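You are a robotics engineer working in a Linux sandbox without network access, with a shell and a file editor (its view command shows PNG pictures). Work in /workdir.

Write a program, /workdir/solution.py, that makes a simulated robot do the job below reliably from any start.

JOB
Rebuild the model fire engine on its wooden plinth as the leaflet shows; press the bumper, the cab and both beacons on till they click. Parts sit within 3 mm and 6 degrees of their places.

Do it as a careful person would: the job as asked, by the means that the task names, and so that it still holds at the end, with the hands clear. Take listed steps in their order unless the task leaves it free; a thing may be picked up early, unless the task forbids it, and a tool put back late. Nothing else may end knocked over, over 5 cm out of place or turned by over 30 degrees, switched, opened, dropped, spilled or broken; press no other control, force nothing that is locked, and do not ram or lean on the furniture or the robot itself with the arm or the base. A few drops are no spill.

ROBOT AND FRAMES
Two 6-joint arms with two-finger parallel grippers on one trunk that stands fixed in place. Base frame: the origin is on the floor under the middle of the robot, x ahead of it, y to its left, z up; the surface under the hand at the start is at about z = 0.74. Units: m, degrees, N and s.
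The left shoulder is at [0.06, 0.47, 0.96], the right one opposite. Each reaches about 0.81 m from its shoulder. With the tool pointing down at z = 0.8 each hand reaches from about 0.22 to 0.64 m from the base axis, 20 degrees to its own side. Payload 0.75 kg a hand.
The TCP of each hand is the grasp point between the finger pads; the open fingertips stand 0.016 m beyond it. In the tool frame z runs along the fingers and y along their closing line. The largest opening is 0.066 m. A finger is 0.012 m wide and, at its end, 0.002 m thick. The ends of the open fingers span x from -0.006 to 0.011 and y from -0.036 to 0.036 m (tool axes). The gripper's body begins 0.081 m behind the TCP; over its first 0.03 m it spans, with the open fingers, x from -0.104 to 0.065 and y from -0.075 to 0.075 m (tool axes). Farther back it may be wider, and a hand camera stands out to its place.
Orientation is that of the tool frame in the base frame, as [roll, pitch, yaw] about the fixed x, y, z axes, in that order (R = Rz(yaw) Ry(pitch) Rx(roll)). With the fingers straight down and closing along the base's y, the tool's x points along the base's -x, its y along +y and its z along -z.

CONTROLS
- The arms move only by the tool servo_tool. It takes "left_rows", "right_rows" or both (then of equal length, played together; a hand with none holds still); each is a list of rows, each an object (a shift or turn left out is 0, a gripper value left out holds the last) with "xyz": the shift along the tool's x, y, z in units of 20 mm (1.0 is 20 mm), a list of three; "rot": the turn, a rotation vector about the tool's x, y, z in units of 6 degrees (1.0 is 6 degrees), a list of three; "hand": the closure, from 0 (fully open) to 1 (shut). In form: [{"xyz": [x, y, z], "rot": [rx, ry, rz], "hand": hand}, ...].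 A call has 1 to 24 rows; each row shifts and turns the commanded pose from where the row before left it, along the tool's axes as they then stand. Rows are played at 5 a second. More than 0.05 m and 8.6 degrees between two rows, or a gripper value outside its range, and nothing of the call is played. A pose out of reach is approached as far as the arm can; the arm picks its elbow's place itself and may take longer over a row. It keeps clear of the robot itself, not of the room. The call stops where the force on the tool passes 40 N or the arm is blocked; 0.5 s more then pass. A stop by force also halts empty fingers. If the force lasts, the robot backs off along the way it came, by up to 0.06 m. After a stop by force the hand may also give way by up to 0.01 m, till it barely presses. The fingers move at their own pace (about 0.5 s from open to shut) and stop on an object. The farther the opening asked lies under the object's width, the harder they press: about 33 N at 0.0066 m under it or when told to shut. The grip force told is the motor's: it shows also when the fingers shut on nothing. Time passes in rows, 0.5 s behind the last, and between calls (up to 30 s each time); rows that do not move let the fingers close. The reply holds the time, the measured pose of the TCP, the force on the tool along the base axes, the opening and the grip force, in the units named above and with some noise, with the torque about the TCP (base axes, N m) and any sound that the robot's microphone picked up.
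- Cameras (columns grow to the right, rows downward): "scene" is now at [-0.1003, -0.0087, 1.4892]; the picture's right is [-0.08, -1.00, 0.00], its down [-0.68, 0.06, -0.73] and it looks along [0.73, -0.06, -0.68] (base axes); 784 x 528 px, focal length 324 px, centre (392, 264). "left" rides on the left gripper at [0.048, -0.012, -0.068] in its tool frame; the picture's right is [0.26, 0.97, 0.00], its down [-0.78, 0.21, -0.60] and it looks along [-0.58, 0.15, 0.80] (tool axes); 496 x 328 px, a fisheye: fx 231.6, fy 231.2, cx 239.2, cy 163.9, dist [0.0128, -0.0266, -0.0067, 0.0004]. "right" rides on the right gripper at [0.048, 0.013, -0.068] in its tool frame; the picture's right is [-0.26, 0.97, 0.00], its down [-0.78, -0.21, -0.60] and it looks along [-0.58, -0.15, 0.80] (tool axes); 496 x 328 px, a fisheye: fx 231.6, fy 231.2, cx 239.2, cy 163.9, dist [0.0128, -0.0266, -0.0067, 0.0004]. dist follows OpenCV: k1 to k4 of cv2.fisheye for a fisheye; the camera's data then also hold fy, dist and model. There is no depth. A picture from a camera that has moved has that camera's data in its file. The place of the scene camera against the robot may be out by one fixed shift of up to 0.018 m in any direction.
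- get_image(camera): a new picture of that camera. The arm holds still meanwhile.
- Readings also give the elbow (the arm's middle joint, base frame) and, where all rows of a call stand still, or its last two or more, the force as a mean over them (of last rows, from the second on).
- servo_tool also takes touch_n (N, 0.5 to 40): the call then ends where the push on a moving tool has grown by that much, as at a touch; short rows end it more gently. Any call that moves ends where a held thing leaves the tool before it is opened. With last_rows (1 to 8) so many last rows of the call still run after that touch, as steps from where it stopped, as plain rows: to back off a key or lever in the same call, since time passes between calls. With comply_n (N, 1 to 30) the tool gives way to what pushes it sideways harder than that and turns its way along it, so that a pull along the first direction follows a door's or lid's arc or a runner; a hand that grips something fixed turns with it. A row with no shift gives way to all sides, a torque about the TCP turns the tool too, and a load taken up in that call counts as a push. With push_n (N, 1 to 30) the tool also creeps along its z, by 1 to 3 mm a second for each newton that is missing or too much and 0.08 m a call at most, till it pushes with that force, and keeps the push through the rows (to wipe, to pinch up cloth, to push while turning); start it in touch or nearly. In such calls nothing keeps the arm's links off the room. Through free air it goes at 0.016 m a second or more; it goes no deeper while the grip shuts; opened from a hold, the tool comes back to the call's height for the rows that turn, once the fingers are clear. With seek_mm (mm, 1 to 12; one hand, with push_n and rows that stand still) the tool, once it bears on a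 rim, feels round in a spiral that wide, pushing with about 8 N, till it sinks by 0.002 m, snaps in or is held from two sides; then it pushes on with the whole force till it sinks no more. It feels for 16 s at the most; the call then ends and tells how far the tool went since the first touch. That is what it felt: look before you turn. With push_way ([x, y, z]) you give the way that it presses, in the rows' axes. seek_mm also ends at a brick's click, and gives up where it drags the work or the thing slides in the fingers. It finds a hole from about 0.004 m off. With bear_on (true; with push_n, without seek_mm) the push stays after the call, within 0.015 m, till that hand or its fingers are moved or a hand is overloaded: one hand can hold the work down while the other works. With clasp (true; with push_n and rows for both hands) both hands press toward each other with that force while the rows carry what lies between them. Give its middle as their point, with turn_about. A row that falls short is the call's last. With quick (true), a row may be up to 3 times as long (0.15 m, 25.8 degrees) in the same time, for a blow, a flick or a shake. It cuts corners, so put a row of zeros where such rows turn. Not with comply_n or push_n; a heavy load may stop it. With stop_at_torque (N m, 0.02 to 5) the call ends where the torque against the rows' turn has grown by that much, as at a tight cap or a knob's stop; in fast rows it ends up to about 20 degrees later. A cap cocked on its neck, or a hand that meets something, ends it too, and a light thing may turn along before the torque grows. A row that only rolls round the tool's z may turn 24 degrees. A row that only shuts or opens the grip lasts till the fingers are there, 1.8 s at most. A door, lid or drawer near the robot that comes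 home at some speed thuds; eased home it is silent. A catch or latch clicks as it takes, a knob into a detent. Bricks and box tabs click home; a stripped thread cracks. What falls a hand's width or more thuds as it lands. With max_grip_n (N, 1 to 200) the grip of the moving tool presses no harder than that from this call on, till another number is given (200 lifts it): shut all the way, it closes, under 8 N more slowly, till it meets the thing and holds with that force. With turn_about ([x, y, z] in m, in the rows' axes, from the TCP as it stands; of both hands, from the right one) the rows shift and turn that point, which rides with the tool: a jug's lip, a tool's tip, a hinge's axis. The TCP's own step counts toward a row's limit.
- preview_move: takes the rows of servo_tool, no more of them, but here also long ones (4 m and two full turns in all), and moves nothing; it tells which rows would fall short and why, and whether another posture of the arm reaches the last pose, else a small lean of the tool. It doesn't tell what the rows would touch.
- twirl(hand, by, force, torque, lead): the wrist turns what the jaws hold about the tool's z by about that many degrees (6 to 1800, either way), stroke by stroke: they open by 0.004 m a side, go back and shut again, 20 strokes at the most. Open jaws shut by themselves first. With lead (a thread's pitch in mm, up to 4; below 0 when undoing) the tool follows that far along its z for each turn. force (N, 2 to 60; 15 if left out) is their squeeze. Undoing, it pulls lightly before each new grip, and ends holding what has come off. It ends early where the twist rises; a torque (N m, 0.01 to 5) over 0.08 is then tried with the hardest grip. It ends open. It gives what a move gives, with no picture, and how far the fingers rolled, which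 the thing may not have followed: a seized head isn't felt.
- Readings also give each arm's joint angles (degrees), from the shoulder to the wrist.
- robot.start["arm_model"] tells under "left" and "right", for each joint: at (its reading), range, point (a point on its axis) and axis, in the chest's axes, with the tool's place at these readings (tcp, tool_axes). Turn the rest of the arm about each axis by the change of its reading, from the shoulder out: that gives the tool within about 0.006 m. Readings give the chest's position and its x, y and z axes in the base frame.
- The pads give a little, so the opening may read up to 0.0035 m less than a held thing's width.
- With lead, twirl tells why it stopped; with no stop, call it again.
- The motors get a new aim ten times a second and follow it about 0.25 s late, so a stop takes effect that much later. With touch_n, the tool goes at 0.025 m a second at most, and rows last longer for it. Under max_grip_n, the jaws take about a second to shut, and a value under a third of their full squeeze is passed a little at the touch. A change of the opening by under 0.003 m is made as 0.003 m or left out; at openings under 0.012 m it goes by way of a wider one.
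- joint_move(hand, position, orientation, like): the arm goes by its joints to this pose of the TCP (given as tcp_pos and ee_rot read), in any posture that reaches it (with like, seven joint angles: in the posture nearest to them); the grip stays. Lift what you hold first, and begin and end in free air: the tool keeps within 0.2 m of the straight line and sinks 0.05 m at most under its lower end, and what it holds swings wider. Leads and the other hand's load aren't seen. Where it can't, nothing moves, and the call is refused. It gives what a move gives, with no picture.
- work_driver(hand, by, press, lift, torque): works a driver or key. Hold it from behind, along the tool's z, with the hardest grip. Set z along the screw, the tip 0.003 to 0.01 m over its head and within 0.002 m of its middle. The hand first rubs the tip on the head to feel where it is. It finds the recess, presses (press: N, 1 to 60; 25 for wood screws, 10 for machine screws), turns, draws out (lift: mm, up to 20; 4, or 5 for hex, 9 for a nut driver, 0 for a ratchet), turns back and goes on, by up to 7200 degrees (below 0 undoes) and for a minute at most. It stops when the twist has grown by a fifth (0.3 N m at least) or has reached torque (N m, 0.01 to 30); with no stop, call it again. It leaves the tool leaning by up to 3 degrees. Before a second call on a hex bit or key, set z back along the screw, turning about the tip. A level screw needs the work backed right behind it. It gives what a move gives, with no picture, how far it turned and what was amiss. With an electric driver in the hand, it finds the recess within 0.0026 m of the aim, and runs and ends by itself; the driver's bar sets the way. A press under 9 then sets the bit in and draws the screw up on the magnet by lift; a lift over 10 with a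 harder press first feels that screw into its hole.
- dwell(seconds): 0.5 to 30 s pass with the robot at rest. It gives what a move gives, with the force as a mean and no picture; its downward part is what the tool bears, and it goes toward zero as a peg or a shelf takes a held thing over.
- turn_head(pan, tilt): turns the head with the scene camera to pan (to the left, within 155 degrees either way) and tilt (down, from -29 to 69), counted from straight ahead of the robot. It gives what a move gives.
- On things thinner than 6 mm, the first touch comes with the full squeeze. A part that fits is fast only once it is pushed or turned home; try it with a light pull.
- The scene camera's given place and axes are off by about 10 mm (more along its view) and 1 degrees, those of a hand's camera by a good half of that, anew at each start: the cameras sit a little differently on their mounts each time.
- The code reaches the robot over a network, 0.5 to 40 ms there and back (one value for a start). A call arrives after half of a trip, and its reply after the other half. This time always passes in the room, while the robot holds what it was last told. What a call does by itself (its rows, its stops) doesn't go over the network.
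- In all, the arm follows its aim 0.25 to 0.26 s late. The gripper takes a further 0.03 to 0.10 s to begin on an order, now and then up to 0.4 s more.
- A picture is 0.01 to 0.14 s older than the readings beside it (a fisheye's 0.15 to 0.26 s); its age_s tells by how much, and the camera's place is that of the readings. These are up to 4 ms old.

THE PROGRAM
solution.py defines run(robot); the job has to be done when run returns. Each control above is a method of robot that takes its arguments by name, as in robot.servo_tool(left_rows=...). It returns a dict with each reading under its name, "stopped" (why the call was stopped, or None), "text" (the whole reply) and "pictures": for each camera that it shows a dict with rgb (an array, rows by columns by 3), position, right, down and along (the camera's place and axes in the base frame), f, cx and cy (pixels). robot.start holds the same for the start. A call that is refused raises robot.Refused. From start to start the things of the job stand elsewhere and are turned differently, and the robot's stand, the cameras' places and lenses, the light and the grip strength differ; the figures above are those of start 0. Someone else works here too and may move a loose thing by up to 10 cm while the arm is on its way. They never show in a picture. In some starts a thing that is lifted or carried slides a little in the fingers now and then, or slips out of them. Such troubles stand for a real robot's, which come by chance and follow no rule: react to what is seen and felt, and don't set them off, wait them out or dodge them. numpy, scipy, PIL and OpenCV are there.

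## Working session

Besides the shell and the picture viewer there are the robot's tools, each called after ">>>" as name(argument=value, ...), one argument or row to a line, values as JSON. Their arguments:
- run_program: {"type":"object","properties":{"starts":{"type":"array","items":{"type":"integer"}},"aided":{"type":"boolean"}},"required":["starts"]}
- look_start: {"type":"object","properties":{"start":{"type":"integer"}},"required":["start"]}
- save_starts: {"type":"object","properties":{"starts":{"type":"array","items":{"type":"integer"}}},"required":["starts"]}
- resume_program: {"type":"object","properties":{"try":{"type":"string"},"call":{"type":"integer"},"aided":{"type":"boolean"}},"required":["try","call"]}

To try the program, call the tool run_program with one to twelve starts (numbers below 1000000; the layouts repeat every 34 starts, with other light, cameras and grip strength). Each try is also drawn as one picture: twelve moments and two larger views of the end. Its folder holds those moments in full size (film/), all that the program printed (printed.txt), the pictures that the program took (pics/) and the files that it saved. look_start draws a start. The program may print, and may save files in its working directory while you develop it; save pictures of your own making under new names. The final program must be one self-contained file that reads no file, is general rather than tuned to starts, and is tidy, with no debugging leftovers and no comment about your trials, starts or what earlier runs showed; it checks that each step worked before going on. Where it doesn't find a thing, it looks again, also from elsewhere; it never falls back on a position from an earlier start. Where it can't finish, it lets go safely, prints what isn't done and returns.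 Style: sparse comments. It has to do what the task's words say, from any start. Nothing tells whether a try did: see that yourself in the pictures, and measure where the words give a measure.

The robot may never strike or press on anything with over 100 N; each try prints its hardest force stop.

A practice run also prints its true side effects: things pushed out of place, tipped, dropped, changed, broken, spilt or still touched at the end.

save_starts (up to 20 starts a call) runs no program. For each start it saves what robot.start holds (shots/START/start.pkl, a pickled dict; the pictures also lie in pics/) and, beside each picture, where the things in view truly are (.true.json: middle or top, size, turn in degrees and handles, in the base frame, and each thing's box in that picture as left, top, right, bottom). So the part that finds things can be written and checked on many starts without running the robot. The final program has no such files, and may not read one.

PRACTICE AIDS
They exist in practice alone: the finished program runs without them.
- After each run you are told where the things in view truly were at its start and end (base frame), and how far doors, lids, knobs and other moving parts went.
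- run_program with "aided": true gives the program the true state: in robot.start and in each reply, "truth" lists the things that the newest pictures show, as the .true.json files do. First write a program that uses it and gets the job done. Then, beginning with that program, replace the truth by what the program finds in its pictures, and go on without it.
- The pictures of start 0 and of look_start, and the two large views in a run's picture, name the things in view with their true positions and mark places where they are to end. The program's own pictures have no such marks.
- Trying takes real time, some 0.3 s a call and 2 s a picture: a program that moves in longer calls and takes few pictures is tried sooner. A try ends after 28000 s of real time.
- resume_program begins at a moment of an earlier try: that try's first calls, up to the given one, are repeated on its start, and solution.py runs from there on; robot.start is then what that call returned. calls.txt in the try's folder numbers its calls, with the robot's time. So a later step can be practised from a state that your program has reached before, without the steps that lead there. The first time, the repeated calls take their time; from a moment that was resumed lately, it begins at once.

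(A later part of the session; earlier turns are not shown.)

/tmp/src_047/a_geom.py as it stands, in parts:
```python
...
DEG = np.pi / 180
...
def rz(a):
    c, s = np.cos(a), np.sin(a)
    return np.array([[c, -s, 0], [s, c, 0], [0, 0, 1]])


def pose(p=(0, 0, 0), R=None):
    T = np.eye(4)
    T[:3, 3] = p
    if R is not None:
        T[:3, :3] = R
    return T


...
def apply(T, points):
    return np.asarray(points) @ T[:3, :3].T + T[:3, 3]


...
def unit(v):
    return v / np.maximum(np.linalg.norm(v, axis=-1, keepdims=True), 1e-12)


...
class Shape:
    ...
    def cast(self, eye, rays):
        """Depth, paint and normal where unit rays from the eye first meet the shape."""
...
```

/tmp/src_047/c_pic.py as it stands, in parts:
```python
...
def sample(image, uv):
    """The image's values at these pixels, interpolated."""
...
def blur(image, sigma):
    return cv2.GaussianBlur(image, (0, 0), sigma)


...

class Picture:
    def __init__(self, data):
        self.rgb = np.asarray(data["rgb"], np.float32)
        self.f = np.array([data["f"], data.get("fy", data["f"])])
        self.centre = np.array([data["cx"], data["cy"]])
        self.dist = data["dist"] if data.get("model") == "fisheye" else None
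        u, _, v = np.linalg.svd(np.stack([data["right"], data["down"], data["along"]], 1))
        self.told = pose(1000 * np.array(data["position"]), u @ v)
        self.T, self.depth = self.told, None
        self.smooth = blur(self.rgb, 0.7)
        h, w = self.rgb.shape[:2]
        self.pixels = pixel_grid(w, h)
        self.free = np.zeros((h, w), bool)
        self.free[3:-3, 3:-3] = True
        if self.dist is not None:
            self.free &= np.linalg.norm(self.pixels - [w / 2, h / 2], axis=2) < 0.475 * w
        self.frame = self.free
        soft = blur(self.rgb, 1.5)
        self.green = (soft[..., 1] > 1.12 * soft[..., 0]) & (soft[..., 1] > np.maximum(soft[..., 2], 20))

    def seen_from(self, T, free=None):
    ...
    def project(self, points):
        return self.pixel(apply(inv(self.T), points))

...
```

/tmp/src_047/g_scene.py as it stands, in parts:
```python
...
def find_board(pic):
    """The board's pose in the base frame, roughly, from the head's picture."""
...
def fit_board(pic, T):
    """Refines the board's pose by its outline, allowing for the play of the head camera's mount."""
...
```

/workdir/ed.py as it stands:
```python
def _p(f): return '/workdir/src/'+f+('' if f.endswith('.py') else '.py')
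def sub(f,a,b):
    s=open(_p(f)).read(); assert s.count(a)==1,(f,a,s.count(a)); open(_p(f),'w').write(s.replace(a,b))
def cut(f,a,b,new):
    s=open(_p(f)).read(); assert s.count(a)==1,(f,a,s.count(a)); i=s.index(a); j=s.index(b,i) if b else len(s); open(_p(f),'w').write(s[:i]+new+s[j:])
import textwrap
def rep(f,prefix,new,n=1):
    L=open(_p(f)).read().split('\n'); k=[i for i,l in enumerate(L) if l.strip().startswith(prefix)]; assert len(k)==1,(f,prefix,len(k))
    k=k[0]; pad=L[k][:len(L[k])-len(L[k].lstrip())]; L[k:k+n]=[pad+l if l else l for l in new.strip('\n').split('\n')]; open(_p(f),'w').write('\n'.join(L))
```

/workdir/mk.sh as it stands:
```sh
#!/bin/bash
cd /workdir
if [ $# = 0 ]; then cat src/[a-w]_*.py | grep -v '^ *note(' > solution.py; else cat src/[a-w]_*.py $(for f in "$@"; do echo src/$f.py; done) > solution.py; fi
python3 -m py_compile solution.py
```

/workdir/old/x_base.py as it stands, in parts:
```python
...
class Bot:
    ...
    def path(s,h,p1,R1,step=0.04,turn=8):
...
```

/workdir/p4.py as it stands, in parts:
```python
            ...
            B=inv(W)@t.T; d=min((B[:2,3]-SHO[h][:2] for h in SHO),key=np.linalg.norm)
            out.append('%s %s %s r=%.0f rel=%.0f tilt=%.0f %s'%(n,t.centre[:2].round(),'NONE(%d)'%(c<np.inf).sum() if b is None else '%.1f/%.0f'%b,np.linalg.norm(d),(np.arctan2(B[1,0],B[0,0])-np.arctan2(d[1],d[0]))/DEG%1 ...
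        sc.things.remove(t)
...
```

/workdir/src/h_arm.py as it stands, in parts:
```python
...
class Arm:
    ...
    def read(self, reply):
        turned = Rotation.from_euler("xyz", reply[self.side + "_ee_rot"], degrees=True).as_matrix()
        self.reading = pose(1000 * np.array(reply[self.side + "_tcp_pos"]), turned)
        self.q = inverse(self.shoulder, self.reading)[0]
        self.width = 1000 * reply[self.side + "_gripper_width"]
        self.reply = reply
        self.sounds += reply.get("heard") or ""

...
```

View /workdir/runs/049_start266/pics/008_scene.png

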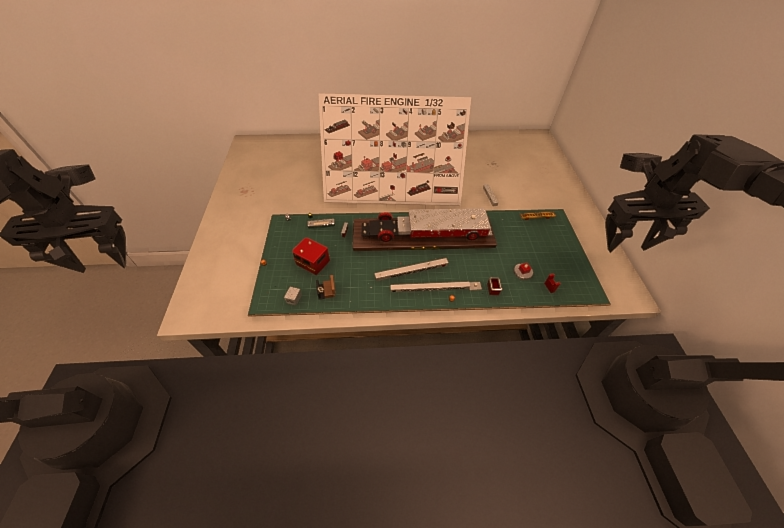

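>>> save_starts(
  starts=[266,500,501,502,503,504,505,506,507,508,509,510,511,512,513,514,515,516,517,518],
)

```text
shots/266: start.pkl, pics/000_scene.true.json, pics/000_right.true.json, pics/000_left.true.json
shots/500: start.pkl, pics/000_scene.true.json, pics/000_right.true.json, pics/000_left.true.json
shots/501: start.pkl, pics/000_scene.true.json, pics/000_right.true.json, pics/000_left.true.json
shots/502: start.pkl, pics/000_scene.true.json, pics/000_right.true.json, pics/000_left.true.json
shots/503: start.pkl, pics/000_scene.true.json, pics/000_right.true.json, pics/000_left.true.json
shots/504: start.pkl, pics/000_scene.true.json, pics/000_right.true.json, pics/000_left.true.json
shots/505: start.pkl, pics/000_scene.true.json, pics/000_right.true.json, pics/000_left.true.json
shots/506: start.pkl, pics/000_scene.true.json, pics/000_right.true.json, pics/000_left.true.json
shots/507: start.pkl, pics/000_scene.true.json, pics/000_right.true.json, pics/000_left.true.json
shots/508: start.pkl, pics/000_scene.true.json, pics/000_right.true.json, pics/000_left.true.json
shots/509: start.pkl, pics/000_scene.true.json, pics/000_right.true.json, pics/000_left.true.json
shots/510: start.pkl, pics/000_scene.true.json, pics/000_right.true.json, pics/000_left.true.json
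shots/511: start.pkl, pics/000_scene.true.json, pics/000_right.true.json, pics/000_left.true.json
shots/512: start.pkl, pics/000_scene.true.json, pics/000_right.true.json, pics/000_left.true.json
shots/513: start.pkl, pics/000_scene.true.json, pics/000_right.true.json, pics/000_left.true.json
shots/514: start.pkl, pics/000_scene.true.json, pics/000_right.true.json, pics/000_left.true.json
shots/515: start.pkl, pics/000_scene.true.json, pics/000_right.true.json, pics/000_left.true.json
shots/516: start.pkl, pics/000_scene.true.json, pics/000_right.true.json, pics/000_left.true.json
shots/517: start.pkl, pics/000_scene.true.json, pics/000_right.true.json, pics/000_left.true.json
shots/518: start.pkl, pics/000_scene.true.json, pics/000_right.true.json, pics/000_left.true.json
```

```bash
cd /workdir && ls shots/0 shots/0/pics && ls runs | wc -l && ls runs/049_start266/pics | head -30
```

```text
shots/0:
pics
start.pkl

shots/0/pics:
000_left.json
000_left.png
000_left.true.json
000_right.json
000_right.png
000_right.true.json
000_scene.json
000_scene.png
000_scene.true.json
168
000_left.json
000_left.png
000_right.json
000_right.png
000_scene.json
000_scene.png
008_scene.json
008_scene.png
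011_scene.json
011_scene.png
014_scene.json
014_scene.png
017_scene.json
017_scene.png
```

```bash
cd /workdir && cat > /tmp/c1.py <<'E'
from dev import *
import re
files={}
for f in sorted(glob.glob('shots/*/pics/000_scene.png')+glob.glob('runs/*/pics/000_scene.png')):
    s=int(re.findall(r'(?:shots/|start)(\d+)',f)[0]); files[s]=f
rows=[]
for s,f in sorted(files.items()):
    row=[s]
    for cam in ('scene','left','right'):
        im=blur(cv2.imread(f.replace('scene',cam))[:,:,::-1].astype(np.float32),1.5)
        l=np.log(im+10); rg=l[...,0]-l[...,1]; bg=l[...,2]-l[...,1]; g=rg+bg
        ok=im.max(2)>30
        lo=np.percentile(g[ok],2); m=ok&(g<lo+.06)
        c=np.median(im[m],0); row+=[c[1]/c[0],c[1]/c[2],c[1],m.mean()]
    rows.append(row)
rows=np.array(rows); print(len(rows))
for j in (1,5,9):
    print(np.percentile(rows[:,j:j+4],[0,5,50,95,100],axis=0).round(2).T)
print(rows[np.argsort(rows[:,[1,5,9]].min(1))[:14]])
print(rows[np.argsort(rows[:,[2,6,10]].min(1))[:14]])
E
./py /tmp/c1.py
```

```text
169
[[  1.12   1.29   1.4    1.49   1.55]
 [  1.13   1.19   1.28   1.34   1.48]
 [ 51.09  59.4   72.54  92.41 102.02]
 [  0.03   0.04   0.05   0.07   0.08]]
[[  0.84   1.33   1.4    1.49   1.59]
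 [  1.15   1.18   1.26   1.33   1.36]
 [ 53.54  64.24  78.95 105.08 131.98]
 [  0.02   0.13   0.19   0.24   0.25]]
[[  1.25   1.33   1.4    1.5    1.54]
 [  1.15   1.18   1.26   1.33   1.35]
 [ 49.96  60.11  75.52  98.38 118.28]
 [  0.09   0.12   0.17   0.2    0.21]]
[[ 69.     1.36   1.33  87.94   0.05   0.84   1.32  87.27   0.05   1.36   1.3   96.18   0.15]
 [155.     1.45   1.24  78.43   0.04   0.98   1.26  64.28   0.05   1.52   1.21  85.41   0.14]
 [266.     1.12   1.48  67.34   0.04   1.35   1.33  68.87   0.16   1.36   1.33  90.06   0.16]
 [153.     1.2    1.35  75.04   0.04   1.3    1.3   76.59   0.03   1.35   1.31  72.89   0.18]
 [214.     1.22   1.33  80.26   0.07   1.46   1.21  86.29   0.03   1.44   1.21  80.18   0.12]
 [ 11.     1.38   1.3   86.98   0.04   1.37   1.31  78.95   0.2    1.25   1.34  91.08   0.16]
 [128.     1.26   1.35  60.34   0.05   1.38   1.26  85.18   0.16   1.33   1.28  79.71   0.17]
 [161.     1.42   1.28  73.49   0.07   1.27   1.36  74.68   0.2    1.41   1.25  83.34   0.18]
 [201.     1.27   1.36  65.88   0.06   1.32   1.33  65.67   0.19   1.41   1.27  72.9    0.2 ]
 [208.     1.28   1.32  59.94   0.07   1.34   1.3   73.97   0.22   1.35   1.26  72.59   0.16]
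 [200.     1.28   1.38  63.63   0.05   1.39   1.29  67.82   0.22   1.43   1.29  67.36   0.15]
 [230.     1.29   1.3   84.2    0.06   1.39   1.23 109.27   0.17   1.39   1.23  94.36   0.18]
 [506.     1.29   1.29  75.75   0.06   1.39   1.25  74.31   0.15   1.38   1.25  70.31   0.15]
 [143.     1.38   1.3   62.36   0.05   1.29   1.35  53.54   0.19   1.47   1.26  57.27   0.17]]
[[211.     1.49   1.13 102.02   0.05   1.41   1.15  88.77   0.18   1.43   1.15 101.07   0.2 ]
 [150.     1.53   1.14  83.37   0.06   1.33   1.25  87.62   0.23   1.39   1.22  84.72   0.13]
 [165.     1.47   1.14  70.08   0.07   1.44   1.16  81.14   0.21   1.47   1.15  71.67   0.14]
 [ 24.     1.48   1.21  64.4    0.05   1.52   1.16  69.94   0.24   1.54   1.16  74.73   0.16]
 [173.     1.55   1.17  68.05   0.04   1.48   1.16  71.13   0.19   1.5    1.16  61.35   0.09]
 [504.     1.49   1.16  65.4    0.05   1.48   1.19  83.25   0.13   1.51   1.16  86.48   0.14]
 [116.     1.49   1.17  65.49   0.04   1.39   1.2   84.29   0.16   1.39   1.19  70.47   0.11]
 [ 32.     1.48   1.19  83.51   0.04   1.41   1.2   71.31   0.25   1.5    1.17  84.83   0.19]
 [219.     1.52   1.17  74.68   0.04   1.4    1.24  80.91   0.16   1.45   1.25  75.41   0.17]
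 [216.     1.3    1.28  78.74   0.07   1.47   1.21  84.77   0.17   1.45   1.17  85.01   0.17]
 [ 26.     1.45   1.2   80.23   0.06   1.46   1.17  73.63   0.2    1.47   1.19  84.6    0.17]
 [125.     1.32   1.31  67.45   0.04   1.43   1.17  68.36   0.21   1.39   1.24  71.64   0.15]
 [ 27.     1.48   1.21  58.05   0.05   1.48   1.17  87.31   0.19   1.48   1.21  73.53   0.15]
 [139.     1.45   1.21  73.62   0.05   1.43   1.18  97.97   0.21   1.44   1.18  81.5    0.13]]
```

```bash
cd /workdir && cat > /tmp/e51.py <<'E'
from ed import *
sub('c_pic.py','''        soft = blur(self.rgb, 1.5)
        self.green = (soft[..., 1] > 1.12 * soft[..., 0]) & (soft[..., 1] > np.maximum(soft[..., 2], 20))
''','''        self.green = mat_pixels(self.rgb)
''')
sub('c_pic.py','''class Picture:
''','''def mat_pixels(rgb):
    """Where the green mat shows, whatever the camera's colour cast."""
    soft = blur(rgb, 1.5) + 0.1
    lit, hues = soft[..., 1] > 20, np.log(soft[..., 1:2] / soft[..., ::2])
    surest = hues[lit & (hues.sum(2) > 0.36) & (hues.min(2) > -0.1)]
    mat = np.median(surest, 0) if len(surest) > 8000 else np.array([0.34, 0.25])
    return lit & (hues > mat - [0.22, 0.25]).all(2)


class Picture:
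''')
E
./py /tmp/e51.py && cat > /tmp/c2.py <<'E'
from dev import *
import re,random
def old(rgb):
    soft = blur(rgb, 1.5); return (soft[..., 1] > 1.12 * soft[..., 0]) & (soft[..., 1] > np.maximum(soft[..., 2], 20))
random.seed(1)
sc=[f for f in glob.glob('runs/*/pics/*_scene.png') if '/000_' not in f]
hand=random.sample([f for f in glob.glob('runs/04*/pics/*.png') if 'scene' not in f],600)
for name,fs in (('scene',sc),('hand',hand)):
    out=[]
    for f in fs:
        rgb=cv2.imread(f)[:,:,::-1].astype(np.float32); a,b=old(rgb),mat_pixels(rgb)
        out.append((round((a^b).sum()/max((a|b).sum(),3000),3),int(a.sum()),int(b.sum()),f))
    out.sort(reverse=True); print(name,len(out),np.percentile([o[0] for o in out],[50,90,99])); [print(o) for o in out[:8]]
E
./py /tmp/c2.py; cat src/e_fit.py src/e_load.py | grep -n "rgb\|smooth"
```

```text
scene 152 [0.02 0.05 0.49]
(np.float64(0.501), 10395, 20842, 'runs/049_start266/pics/008_scene.png')
(np.float64(0.499), 11044, 22041, 'runs/049_start266/pics/014_scene.png')
(np.float64(0.486), 11227, 21841, 'runs/049_start266/pics/017_scene.png')
(np.float64(0.472), 12916, 24460, 'runs/049_start266/pics/011_scene.png')
(np.float64(0.143), 17595, 20536, 'runs/040_start153/pics/008_scene.png')
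(np.float64(0.104), 30931, 34508, 'runs/044_start214/pics/008_scene.png')
(np.float64(0.08), 19217, 20894, 'runs/023_start128/pics/008_scene.png')
(np.float64(0.074), 20549, 19034, 'runs/037_start173/pics/008_scene.png')
hand 600 [0.01 0.03 0.06]
(np.float64(0.071), 91521, 85017, 'runs/041_start163/pics/1242_left.png')
(np.float64(0.071), 45297, 42070, 'runs/040_start155/pics/379_left.png')
(np.float64(0.068), 16846, 18075, 'runs/041_start164/pics/2172_right.png')
(np.float64(0.063), 22616, 21182, 'runs/040_start155/pics/207_right.png')
(np.float64(0.062), 45959, 43121, 'runs/040_start156/pics/211_left.png')
(np.float64(0.059), 47557, 44732, 'runs/040_start155/pics/1666_right.png')
(np.float64(0.059), 20807, 19583, 'runs/041_start168/pics/621_left.png')
(np.float64(0.057), 26035, 24559, 'runs/040_start155/pics/1221_left.png')
21:    profile = sum(sample(pic.smooth, line + k * along[:, None]) for k in (-1.2, 0, 1.2)) / 3
74:    g = np.log(blur(pic.rgb, 0.8) + 20)
```

```bash
cd /workdir && cat > /tmp/c3.py <<'E'
from dev import *
import dev
new=mat_pixels
def old(rgb):
    soft = blur(rgb, 1.5); return (soft[..., 1] > 1.12 * soft[..., 0]) & (soft[..., 1] > np.maximum(soft[..., 2], 20))
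print(open('runs/049_start266/pics/008_scene.json').read()[:600])
fs=sorted(glob.glob('runs/049_start266/pics/0[01][1-9]_scene.png'))+['runs/040_start153/pics/008_scene.png','runs/044_start214/pics/008_scene.png','runs/023_start128/pics/008_scene.png','runs/037_start173/pics/008_scene.png']+sorted(glob.glob('runs/04[67]*/pics/008_scene.png'))
for f in fs:
    d=json.load(open(f.replace('.png','.json'))); d['rgb']=cv2.imread(f)[:,:,::-1]
    row=[]
    for fn in (old,new):
        dev.mat_pixels=fn; pic=Picture(d); T=find_board(pic)
        if T is None: row.append(None); continue
        F=fit_board(pic,T); row.append(np.r_[T[:2,3],np.arctan2(T[1,0],T[0,0])/DEG,F[:3,3]].round(1))
    print(f,*row)
E
./py /tmp/c3.py
```

```text
{"position": [-0.1117, -0.0066, 1.4735], "right": [-0.0692, -0.9976, 0.0], "down": [-0.7857, 0.0545, -0.6162], "along": [0.6147, -0.0426, -0.7876], "f": 349.4, "cx": 392.0, "cy": 264.0, "age_s": 0.039}
runs/049_start266/pics/008_scene.png None [ 477.  -131.8   -2.5  484.4 -137.7  742.5]
runs/049_start266/pics/011_scene.png None [ 469.7 -130.5   -2.   478.9 -136.1  740. ]
runs/049_start266/pics/014_scene.png None [ 483.7 -131.    -2.   488.6 -136.2  745.4]
runs/049_start266/pics/017_scene.png None [ 476.6 -134.9   -2.5  484.4 -141.   741.7]
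runs/040_start153/pics/008_scene.png [425.6 -49.7  -0.5 434.  -55.2 739.3] [425.6 -49.7  -0.5 434.  -55.2 739.3]
runs/044_start214/pics/008_scene.png [391.3 -88.4  -1.  412.5 -97.  734.6] [394.5 -88.9  -1.  412.5 -97.  734.6]
runs/023_start128/pics/008_scene.png [396.  -54.    0.  397.3 -55.7 751.2] [396.  -54.    0.  397.3 -55.7 751.2]
runs/037_start173/pics/008_scene.png [376.  -56.    0.  391.6 -60.4 737.8] [373.7 -53.1   0.  391.6 -59.8 737.9]
runs/046_start222/pics/008_scene.png [403.7 -78.1   1.  413.6 -81.2 736.1] [403.7 -78.1   1.  413.6 -81.2 736.1]
runs/046_start223/pics/008_scene.png [ 362.2  -96.8    0.5  383.8 -102.1  729.2] [ 360.9  -98.9    0.5  383.8 -102.1  729.2]
runs/046_start224/pics/008_scene.png [424.8 -42.6   1.  432.8 -45.5 739.5] [424.8 -42.6   1.  432.8 -45.5 739.5]
runs/046_start226/pics/008_scene.png [428.5 -52.3   0.5 436.6 -52.2 738.4] [428.5 -52.3   0.5 436.6 -52.2 738.4]
runs/046_start227/pics/008_scene.png [430.8 -73.5  -1.  438.5 -80.5 739.8] [430.8 -73.5  -1.  438.5 -80.5 739.8]
runs/047_start228/pics/008_scene.png [456.2 -26.    0.5 465.4 -30.1 737.8] [456.2 -26.    0.5 465.4 -30.1 737.8]
runs/047_start229/pics/008_scene.png [ 411.5 -115.9   -0.5  426.1 -122.7  731.4] [ 411.5 -115.9   -0.5  426.1 -122.7  731.4]
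runs/047_start230/pics/008_scene.png [413.8 -55.1   0.  426.5 -59.  730.8] [413.8 -55.1   0.  426.5 -59.  730.8]
runs/047_start231/pics/008_scene.png [426.1 -42.2  -0.5 440.6 -48.7 732.9] [426.1 -42.2  -0.5 440.6 -48.7 732.9]
runs/047_start233/pics/008_scene.png [444.6 -41.1   0.  458.2 -46.3 734.1] [444.6 -41.1   0.  458.2 -46.3 734.1]
```

```bash
cd /workdir && ./mk.sh && python3 /tmp/lint.py; grep -n "note(\|open(\|pickle\|truth" solution.py; awk 'length>120' solution.py; wc solution.py; cp solution.py /tmp/solution_050.py; rm -rf /tmp/src_050; cp -r src /tmp/src_050
```

```text
attr never read []
Counter({110: 114, 120: 6})
775:# Arm kinematics, and how far the readings are from the truth
  2764  17912 139755 solution.py
```

>>> run_program(
  starts=[234,235,236,237,238,300],
)

```text
start 234: the program ran to its end; ended at 1552 s after 1257 calls; force stops 0; side effects: none; picture: runs/051_start234/film.png
truly, at the start (base frame, m): fire engine chassis middle [0.511, -0.047, 0.784], turned -90.0 degrees; headlight panel middle [0.606, 0.095, 0.757], turned 154.0 degrees; brass bell middle [0.59, 0.263, 0.756], turned -9.0 degrees; siren middle [0.496, 0.206, 0.758], turned -156.0 degrees; cab interior middle [0.381, 0.226, 0.765], turned -89.0 degrees; engine cover middle [0.315, 0.134, 0.761], turned -44.0 degrees; tool locker middle [0.58, -0.405, 0.755], turned -42.0 degrees; yellow ladder middle [0.479, -0.399, 0.755], turned 94.0 degrees; boom cradle middle [0.335, -0.386, 0.767], turned 74.0 degrees; boom turret middle [0.38, -0.3, 0.764], turned 106.0 degrees; main boom middle [0.401, -0.052, 0.758], turned -88.0 degrees; basket boom middle [0.331, -0.062, 0.754], turned -89.0 degrees; rescue basket middle [0.409, -0.414, 0.76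], turned 14.0 degrees; front bumper middle [0.575, 0.202, 0.756], turned -18.0 degrees; fire engine cab middle [0.393, 0.388, 0.778], turned -52.0 degrees; amber beacon middle [0.293, -0.056, 0.755], turned -46.0 degrees
truly, at the end (base frame, m): fire engine chassis middle [0.511, -0.047, 0.784], turned -90.0 degrees; headlight panel middle [0.512, 0.11, 0.8], turned -90.0 degrees; siren middle [0.482, 0.116, 0.8], turned -92.0 degrees; cab interior middle [0.512, 0.074, 0.801], turned -90.0 degrees; engine cover middle [0.512, 0.01, 0.809], turned 90.0 degrees; tool locker middle [0.484, -0.087, 0.819], turned -90.0 degrees; boom cradle middle [0.512, -0.022, 0.831], turned -90.0 degrees; boom turret middle [0.512, -0.178, 0.828], turned 90.0 degrees; main boom middle [0.512, -0.093, 0.848], turned -90.0 degrees; basket boom middle [0.512, -0.11, 0.858], turned -90.0 degrees; rescue basket middle [0.513, -0.21, 0.868], turned 90.0 degrees; front bumper middle [0.511, 0.117, 0.788], turned -90.0 degrees; fire engine cab middle [0.511, 0.065, 0.814], turned -90.0 degrees; amber beacon middle [0.495, 0.075, 0.845], turned -22.0 degrees; amber beacon middle [0.527, 0.075, 0.845], turned 5.0 degrees

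start 235: the program ran to its end; ended at 1402 s after 1157 calls; force stops 0; side effects: none; picture: runs/051_start235/film.png
truly, at the start (base frame, m): fire engine chassis middle [0.511, -0.047, 0.784], turned -90.0 degrees; headlight panel middle [0.583, 0.334, 0.757], turned -145.0 degrees; siren middle [0.56, 0.294, 0.758], turned -30.0 degrees; cab interior middle [0.344, 0.2, 0.765], turned -129.0 degrees; engine cover middle [0.492, 0.362, 0.761], turned -95.0 degrees; tool locker middle [0.578, -0.414, 0.755], turned -145.0 degrees; yellow ladder middle [0.523, -0.321, 0.755], turned -49.0 degrees; boom cradle middle [0.29, -0.33, 0.767], turned 147.0 degrees; boom turret middle [0.356, -0.261, 0.764], turned -172.0 degrees; main boom middle [0.401, -0.052, 0.758], turned -88.0 degrees; basket boom middle [0.334, 0.025, 0.754], turned -87.0 degrees; rescue basket middle [0.298, -0.247, 0.76], turned -25.0 degrees; front bumper middle [0.495, 0.278, 0.756], turned 56.0 degrees; fire engine cab middle [0.313, 0.291, 0.778], turned -104.0 degrees; amber beacon middle [0.318, -0.153, 0.755], turned -45.0 degrees; amber beacon middle [0.391, 0.342, 0.755], turned 142.0 degrees
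truly, at the end (base frame, m): fire engine chassis middle [0.511, -0.047, 0.784], turned -90.0 degrees; headlight panel middle [0.511, 0.11, 0.8], turned -90.0 degrees; siren middle [0.481, 0.116, 0.8], turned -89.0 degrees; cab interior middle [0.512, 0.074, 0.801], turned -90.0 degrees; engine cover middle [0.511, 0.01, 0.809], turned -90.0 degrees; tool locker middle [0.484, -0.087, 0.819], turned -90.0 degrees; boom cradle middle [0.511, -0.021, 0.831], turned 90.0 degrees; boom turret middle [0.511, -0.177, 0.828], turned 180.0 degrees; main boom middle [0.511, -0.093, 0.848], turned -90.0 degrees; basket boom middle [0.511, -0.11, 0.858], turned -90.0 degrees; rescue basket middle [0.511, -0.21, 0.868], turned 90.0 degrees; front bumper middle [0.511, 0.117, 0.788], turned -90.0 degrees; fire engine cab middle [0.511, 0.065, 0.814], turned -90.0 degrees; amber beacon middle [0.527, 0.075, 0.845], turned 31.0 degrees; amber beacon middle [0.495, 0.075, 0.845], turned 36.0 degrees

start 236: the program ran to its end; ended at 1636 s after 1374 calls; force stops 0; side effects: none; picture: runs/051_start236/film.png
truly, at the start (base frame, m): fire engine chassis middle [0.52, -0.041, 0.784], turned -89.0 degrees; headlight panel middle [0.621, 0.289, 0.749], turned 5.0 degrees; siren middle [0.514, 0.282, 0.758], turned 173.0 degrees; cab interior middle [0.293, 0.09, 0.765], turned -108.0 degrees; engine cover middle [0.281, -0.022, 0.761], turned -6.0 degrees; tool locker middle [0.514, -0.263, 0.755], turned -179.0 degrees; yellow ladder middle [0.639, -0.328, 0.747], turned 46.0 degrees; boom cradle middle [0.292, -0.2, 0.767], turned 92.0 degrees; boom turret middle [0.311, -0.367, 0.764], turned -59.0 degrees; main boom middle [0.386, -0.046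, 0.758], turned -87.0 degrees; basket boom middle [0.341, -0.078, 0.754], turned 87.0 degrees; rescue basket middle [0.432, -0.468, 0.76], turned 14.0 degrees; front bumper middle [0.577, 0.204, 0.756], turned 89.0 degrees; fire engine cab middle [0.385, 0.395, 0.778], turned -49.0 degrees; amber beacon middle [0.398, 0.072, 0.755], turned 177.0 degrees; amber beacon middle [0.454, 0.395, 0.755], turned -95.0 degrees
truly, at the end (base frame, m): fire engine chassis middle [0.521, -0.041, 0.784], turned -89.0 degrees; headlight panel middle [0.518, 0.117, 0.8], turned -89.0 degrees; siren middle [0.488, 0.121, 0.8], turned -89.0 degrees; cab interior middle [0.519, 0.081, 0.801], turned -88.0 degrees; engine cover middle [0.52, 0.016, 0.809], turned -89.0 degrees; tool locker middle [0.493, -0.082, 0.819], turned -89.0 degrees; boom cradle middle [0.521, -0.015, 0.831], turned -89.0 degrees; boom turret middle [0.523, -0.171, 0.828], turned -179.0 degrees; main boom middle [0.522, -0.087, 0.848], turned -90.0 degrees; basket boom middle [0.522, -0.104, 0.858], turned -90.0 degrees; rescue basket middle [0.522, -0.204, 0.868], turned 91.0 degrees; front bumper middle [0.518, 0.123, 0.788], turned -89.0 degrees; fire engine cab middle [0.519, 0.072, 0.814], turned -89.0 degrees; amber beacon middle [0.503, 0.081, 0.845], turned -168.0 degrees

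start 237: the program ran to its end; ended at 1600 s after 1340 calls; force stops 0; side effects: none; picture: runs/051_start237/film.png
truly, at the start (base frame, m): fire engine chassis middle [0.511, -0.047, 0.784], turned -90.0 degrees; headlight panel middle [0.53, 0.32, 0.757], turned 90.0 degrees; brass bell middle [0.478, 0.173, 0.756], turned 70.0 degrees; siren middle [0.591, 0.122, 0.758], turned 108.0 degrees; cab interior middle [0.368, 0.254, 0.765], turned 125.0 degrees; engine cover middle [0.384, 0.171, 0.761], turned -139.0 degrees; tool locker middle [0.543, -0.371, 0.755], turned -111.0 degrees; yellow ladder middle [0.516, -0.294, 0.755], turned 0.0 degrees; boom cradle middle [0.375, -0.357, 0.767], turned 53.0 degrees; boom turret middle [0.382, -0.26, 0.764], turned 82.0 degrees; main boom middle [0.386, 0.011, 0.758], turned -89.0 degrees; basket boom middle [0.331, -0.062, 0.754], turned -89.0 degrees; rescue basket middle [0.35, -0.459, 0.76], turned 61.0 degrees; front bumper middle [0.552, 0.265, 0.756], turned -73.0 degrees; fire engine cab middle [0.394, 0.415, 0.775], turned -6.0 degrees; amber beacon middle [0.47, 0.362, 0.755], turned -35.0 degrees
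truly, at the end (base frame, m): fire engine chassis middle [0.511, -0.047, 0.784], turned -90.0 degrees; headlight panel middle [0.511, 0.111, 0.8], turned -90.0 degrees; siren middle [0.481, 0.116, 0.8], turned -90.0 degrees; cab interior middle [0.511, 0.075, 0.801], turned -90.0 degrees; engine cover middle [0.511, 0.01, 0.809], turned 90.0 degrees; tool locker middle [0.483, -0.087, 0.819], turned 90.0 degrees; boom cradle middle [0.511, -0.021, 0.831], turned -90.0 degrees; boom turret middle [0.511, -0.177, 0.828], turned 90.0 degrees; main boom middle [0.512, -0.092, 0.848], turned -90.0 degrees; basket boom middle [0.511, -0.109, 0.858], turned -90.0 degrees; rescue basket middle [0.511, -0.209, 0.868], turned 90.0 degrees; front bumper middle [0.511, 0.117, 0.788], turned -90.0 degrees; fire engine cab middle [0.511, 0.065, 0.814], turned -90.0 degrees; amber beacon middle [0.527, 0.075, 0.845], turned 139.0 degrees; amber beacon middle [0.495, 0.075, 0.845], turned 120.0 degrees

start 238: the program ran to its end; ended at 1457 s after 1253 calls; force stops 0; side effects: none; picture: runs/051_start238/film.png
truly, at the start (base frame, m): fire engine chassis middle [0.498, -0.068, 0.784], turned -90.0 degrees; headlight panel middle [0.676, 0.259, 0.749], turned -47.0 degrees; brass bell middle [0.515, 0.317, 0.756], turned 123.0 degrees; siren middle [0.502, 0.249, 0.758], turned -76.0 degrees; cab interior middle [0.377, 0.18, 0.765], turned -137.0 degrees; engine cover middle [0.288, 0.14, 0.761], turned -101.0 degrees; tool locker middle [0.675, -0.335, 0.747], turned 95.0 degrees; yellow ladder middle [0.559, -0.346, 0.755], turned -99.0 degrees; boom cradle middle [0.294, -0.298, 0.767], turned -36.0 degrees; boom turret middle [0.354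, -0.3, 0.764], turned -144.0 degrees; main boom middle [0.388, -0.073, 0.758], turned -87.0 degrees; basket boom middle [0.318, -0.084, 0.754], turned -89.0 degrees; rescue basket middle [0.288, -0.358, 0.76], turned -136.0 degrees; front bumper middle [0.543, 0.167, 0.756], turned 67.0 degrees; fire engine cab middle [0.365, 0.37, 0.778], turned -125.0 degrees; amber beacon middle [0.547, 0.35, 0.755], turned -94.0 degrees
truly, at the end (base frame, m): fire engine chassis middle [0.499, -0.068, 0.784], turned -90.0 degrees; headlight panel middle [0.498, 0.089, 0.8], turned -89.0 degrees; brass bell middle [0.528, 0.095, 0.799], turned 146.0 degrees; siren middle [0.468, 0.095, 0.8], turned -90.0 degrees; cab interior middle [0.498, 0.053, 0.801], turned -90.0 degrees; engine cover middle [0.499, -0.011, 0.809], turned -91.0 degrees; tool locker middle [0.471, -0.108, 0.819], turned 90.0 degrees; yellow ladder middle [0.527, -0.108, 0.819], turned 90.0 degrees; boom cradle middle [0.499, -0.042, 0.831], turned -90.0 degrees; boom turret middle [0.499, -0.198, 0.828], turned -180.0 degrees; main boom middle [0.499, -0.113, 0.848], turned -90.0 degrees; basket boom middle [0.499, -0.13, 0.858], turned -90.0 degrees; rescue basket middle [0.499, -0.23, 0.868], turned -90.0 degrees; front bumper middle [0.498, 0.096, 0.788], turned -90.0 degrees; fire engine cab middle [0.498, 0.044, 0.814], turned -90.0 degrees; amber beacon middle [0.514, 0.054, 0.845], turned -19.0 degrees

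start 300: the program ran to its end; ended at 1904 s after 1505 calls; force stops 0; side effects: none; picture: runs/051_start300/film.png
truly, at the start (base frame, m): fire engine chassis middle [0.55, -0.14, 0.784], turned -91.0 degrees; headlight panel middle [0.572, 0.08, 0.757], turned -103.0 degrees; siren middle [0.631, 0.246, 0.758], turned -148.0 degrees; cab interior middle [0.375, 0.122, 0.765], turned -82.0 degrees; engine cover middle [0.355, 0.199, 0.761], turned 72.0 degrees; tool locker middle [0.714, -0.373, 0.747], turned -173.0 degrees; yellow ladder middle [0.605, -0.486, 0.755], turned -88.0 degrees; boom cradle middle [0.356, -0.438, 0.767], turned 102.0 degrees; boom turret middle [0.407, -0.385, 0.764], turned -75.0 degrees; main boom middle [0.426, -0.095, 0.758], turned -78.0 degrees; basket boom middle [0.37, -0.151, 0.754], turned -90.0 degrees; rescue basket middle [0.359, -0.294, 0.76], turned 86.0 degrees; front bumper middle [0.604, 0.149, 0.756], turned 5.0 degrees; fire engine cab middle [0.468, 0.164, 0.778], turned -124.0 degrees; amber beacon middle [0.468, 0.289, 0.755], turned -64.0 degrees; amber beacon middle [0.334, -0.185, 0.755], turned -150.0 degrees
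truly, at the end (base frame, m): fire engine chassis middle [0.551, -0.14, 0.784], turned -91.0 degrees; headlight panel middle [0.553, 0.018, 0.8], turned -91.0 degrees; brass bell middle [0.584, 0.023, 0.799], turned 44.0 degrees; siren middle [0.524, 0.024, 0.8], turned -91.0 degrees; cab interior middle [0.553, -0.018, 0.801], turned -92.0 degrees; engine cover middle [0.552, -0.083, 0.809], turned 89.0 degrees; tool locker middle [0.522, -0.179, 0.819], turned -91.0 degrees; boom cradle middle [0.552, -0.113, 0.831], turned -91.0 degrees; boom turret middle [0.549, -0.27, 0.828], turned -91.0 degrees; main boom middle [0.551, -0.185, 0.848], turned -91.0 degrees; basket boom middle [0.55, -0.203, 0.858], turned -91.0 degrees; rescue basket middle [0.548, -0.303, 0.868], turned 89.0 degrees; front bumper middle [0.554, 0.024, 0.788], turned -91.0 degrees; fire engine cab middle [0.553, -0.027, 0.814], turned -91.0 degrees; amber beacon middle [0.569, -0.018, 0.845], turned -61.0 degrees; amber beacon middle [0.537, -0.017, 0.845], turned 47.0 degrees
```

```bash
cd /workdir && ls runs/051_start234 runs/051_start234/film && head -c 1200 runs/051_start234/calls.txt; for d in runs/051_*; do echo $d; cat $d/printed.txt; grep -o -i "thud\|snap\|click\|crack\|left the\|slip[a-z]*" $d/calls.txt | sort | uniq -c; done
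```

```text
runs/051_start234:
calls.txt
film
film.png
pics
printed.txt
solution.py

runs/051_start234/film:
00_0s.png
01_36s.png
02_91s.png
03_170s.png
04_261s.png
05_362s.png
06_553s.png
07_761s.png
08_948s.png
09_1109s.png
10_1363s.png
11_1552s.png
1 1.0 s joint_move
2 4.9 s servo_tool
3 5.7 s joint_move
4 7.8 s servo_tool
5 8.9 s turn_head
6 9.9 s dwell
7 9.9 s get_image
8 13.8 s servo_tool
9 17.1 s servo_tool
10 18.1 s dwell
11 18.1 s get_image
12 21.2 s servo_tool
13 22.2 s dwell
14 22.2 s get_image
15 25.6 s servo_tool
16 26.6 s dwell
17 26.6 s get_image
18 29.0 s servo_tool
19 30.0 s dwell
20 30.0 s get_image
21 31.9 s servo_tool
22 32.9 s dwell
23 32.9 s get_image
24 35.7 s servo_tool
25 36.7 s dwell
26 36.7 s get_image
27 38.9 s servo_tool
28 39.9 s dwell
29 39.9 s get_image
30 42.2 s servo_tool
31 43.2 s dwell
32 43.2 s get_image
33 46.0 s servo_tool
34 47.0 s dwell
35 47.0 s get_image
36 49.4 s servo_tool
37 50.4 s dwell
38 50.4 s get_image
39 51.7 s servo_tool
40 52.7 s dwell
41 52.7 s get_image
42 54.1 s servo_tool
43 60.2 s servo_tool
44 61.1 s servo_tool
45 64.2 s servo_tool
46 65.2 s dwell
47 65.3 s get_image
48 68.6 s servo_tool
49 69.6 s dwell
50 69.6 s get_image
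51 72.9 s servo_tool
52 73.9 s dwell
53 73.9 s get_image
54 77.0 s servo_tool
55 78.0 s dwell
56 78.0 s get_image
57 81.0 s servo_tool
58 82.0 s dwell
59 82.0 s get_image
60 84.3 s servo_tool
61 85.3 s dwell
62 85.3 s get_image
63 87.6 s servo_tool
64runs/051_start234
runs/051_start235
runs/051_start236
runs/051_start237
runs/051_start238
runs/051_start300
```

View /workdir/runs/051_start234/film.png

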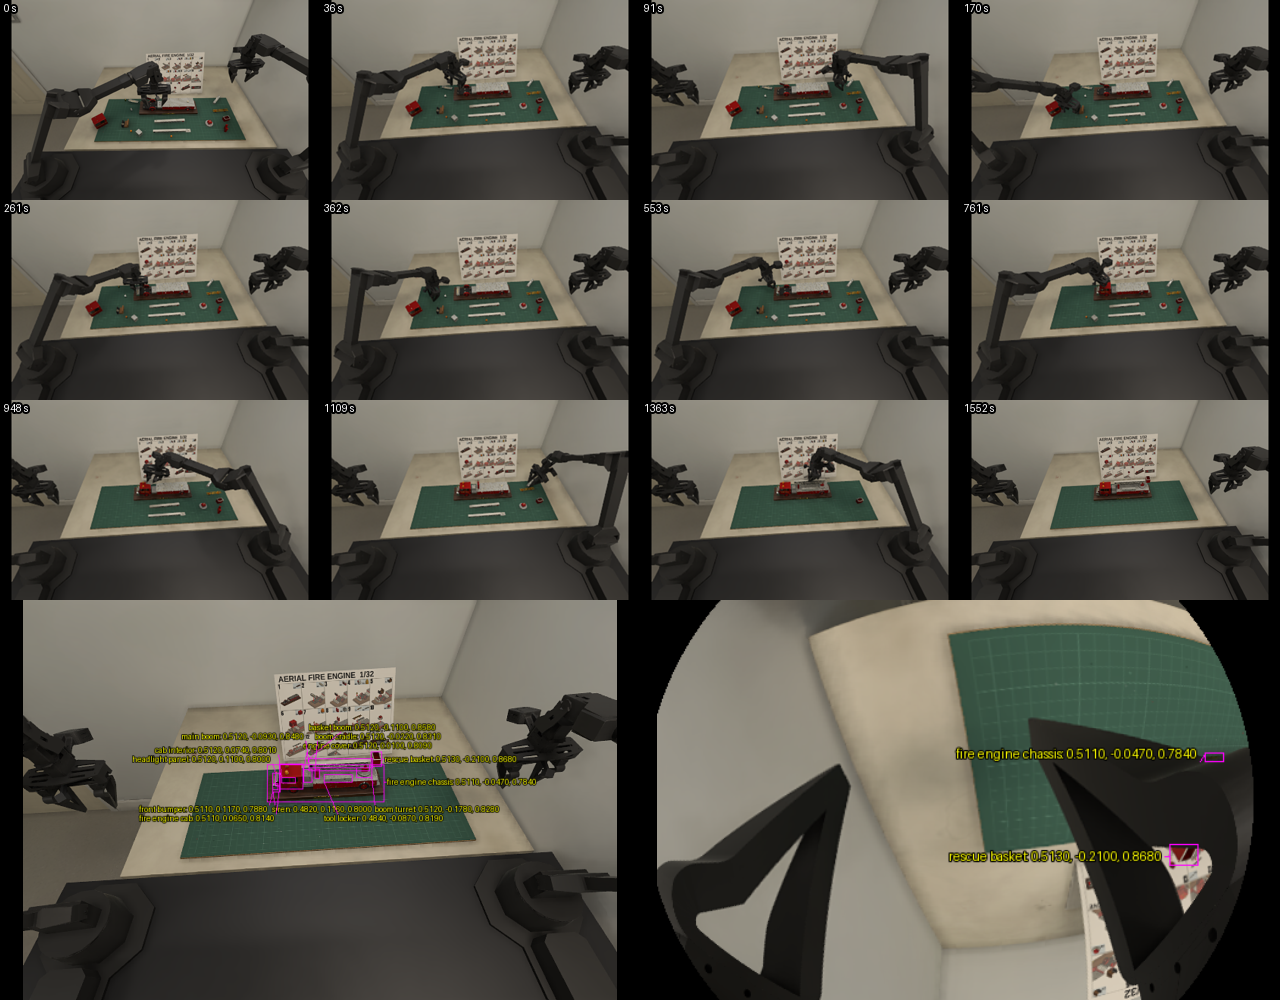

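```bash
cd /workdir && cat > /tmp/endv.py <<'E'
# usage: endv.py RUN:x,y,yaw ...  (true chassis middle at the end)
from dev import *
rows=[]
for a in sys.argv[1:]:
    run,c=a.split(':'); x,y,yaw=map(float,c.split(',')); C=pose((x*1000,y*1000,748),rz(yaw*DEG))
    fs=sorted((f for f in glob.glob('runs/%s/pics/*.png'%run) if 'scene' not in f and '/000_' not in f),key=lambda f:int(os.path.basename(f).split('_')[0]))
    pics=[]
    for f in fs[-16:]:
        d=json.load(open(f[:-3]+'json')); d['rgb']=cv2.imread(f)[:,:,::-1]; p=Picture(d); p.f_=f; pics.append(p)
    row=[]
    for name,at,half in (('bell',(-163.6,30.2,50),60),('panel',(-158,0,52),70),('beacons',(-123,0,97),110),('ladder',(40,28,72),120),('basket',(163,0,118),80)):
        P=apply(C,at); p=max(pics,key=lambda p:p.T[:3,2]@unit(P-p.T[:3,3])-np.linalg.norm(P-p.T[:3,3])/3000)
        u,v=p.project(P); im=cv2.getRectSubPix(p.rgb,(2*half,2*half),(float(u),float(v)))
        im=cv2.resize((255*np.clip(im/255*1.15,0,1)**.7).astype(np.uint8),(260,260),interpolation=cv2.INTER_CUBIC)
        cv2.putText(im,'%s %s %s'%(run[9:],name,os.path.basename(p.f_)[:-4]),(3,14),0,.45,(255,255,0),1); row.append(im)
    rows.append(np.hstack(row)); print(run,len(fs))
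cv2.imwrite('v/a.png',np.vstack(rows)[:,:,::-1])
E
./py /tmp/endv.py 051_start234:0.511,-0.047,-90 051_start235:0.511,-0.047,-90 051_start236:0.521,-0.041,-89 051_start237:0.511,-0.047,-90 051_start238:0.499,-0.068,-90 051_start300:0.551,-0.14,-91
```

```text
051_start234 161
051_start235 149
051_start236 154
051_start237 157
051_start238 150
051_start300 179
```

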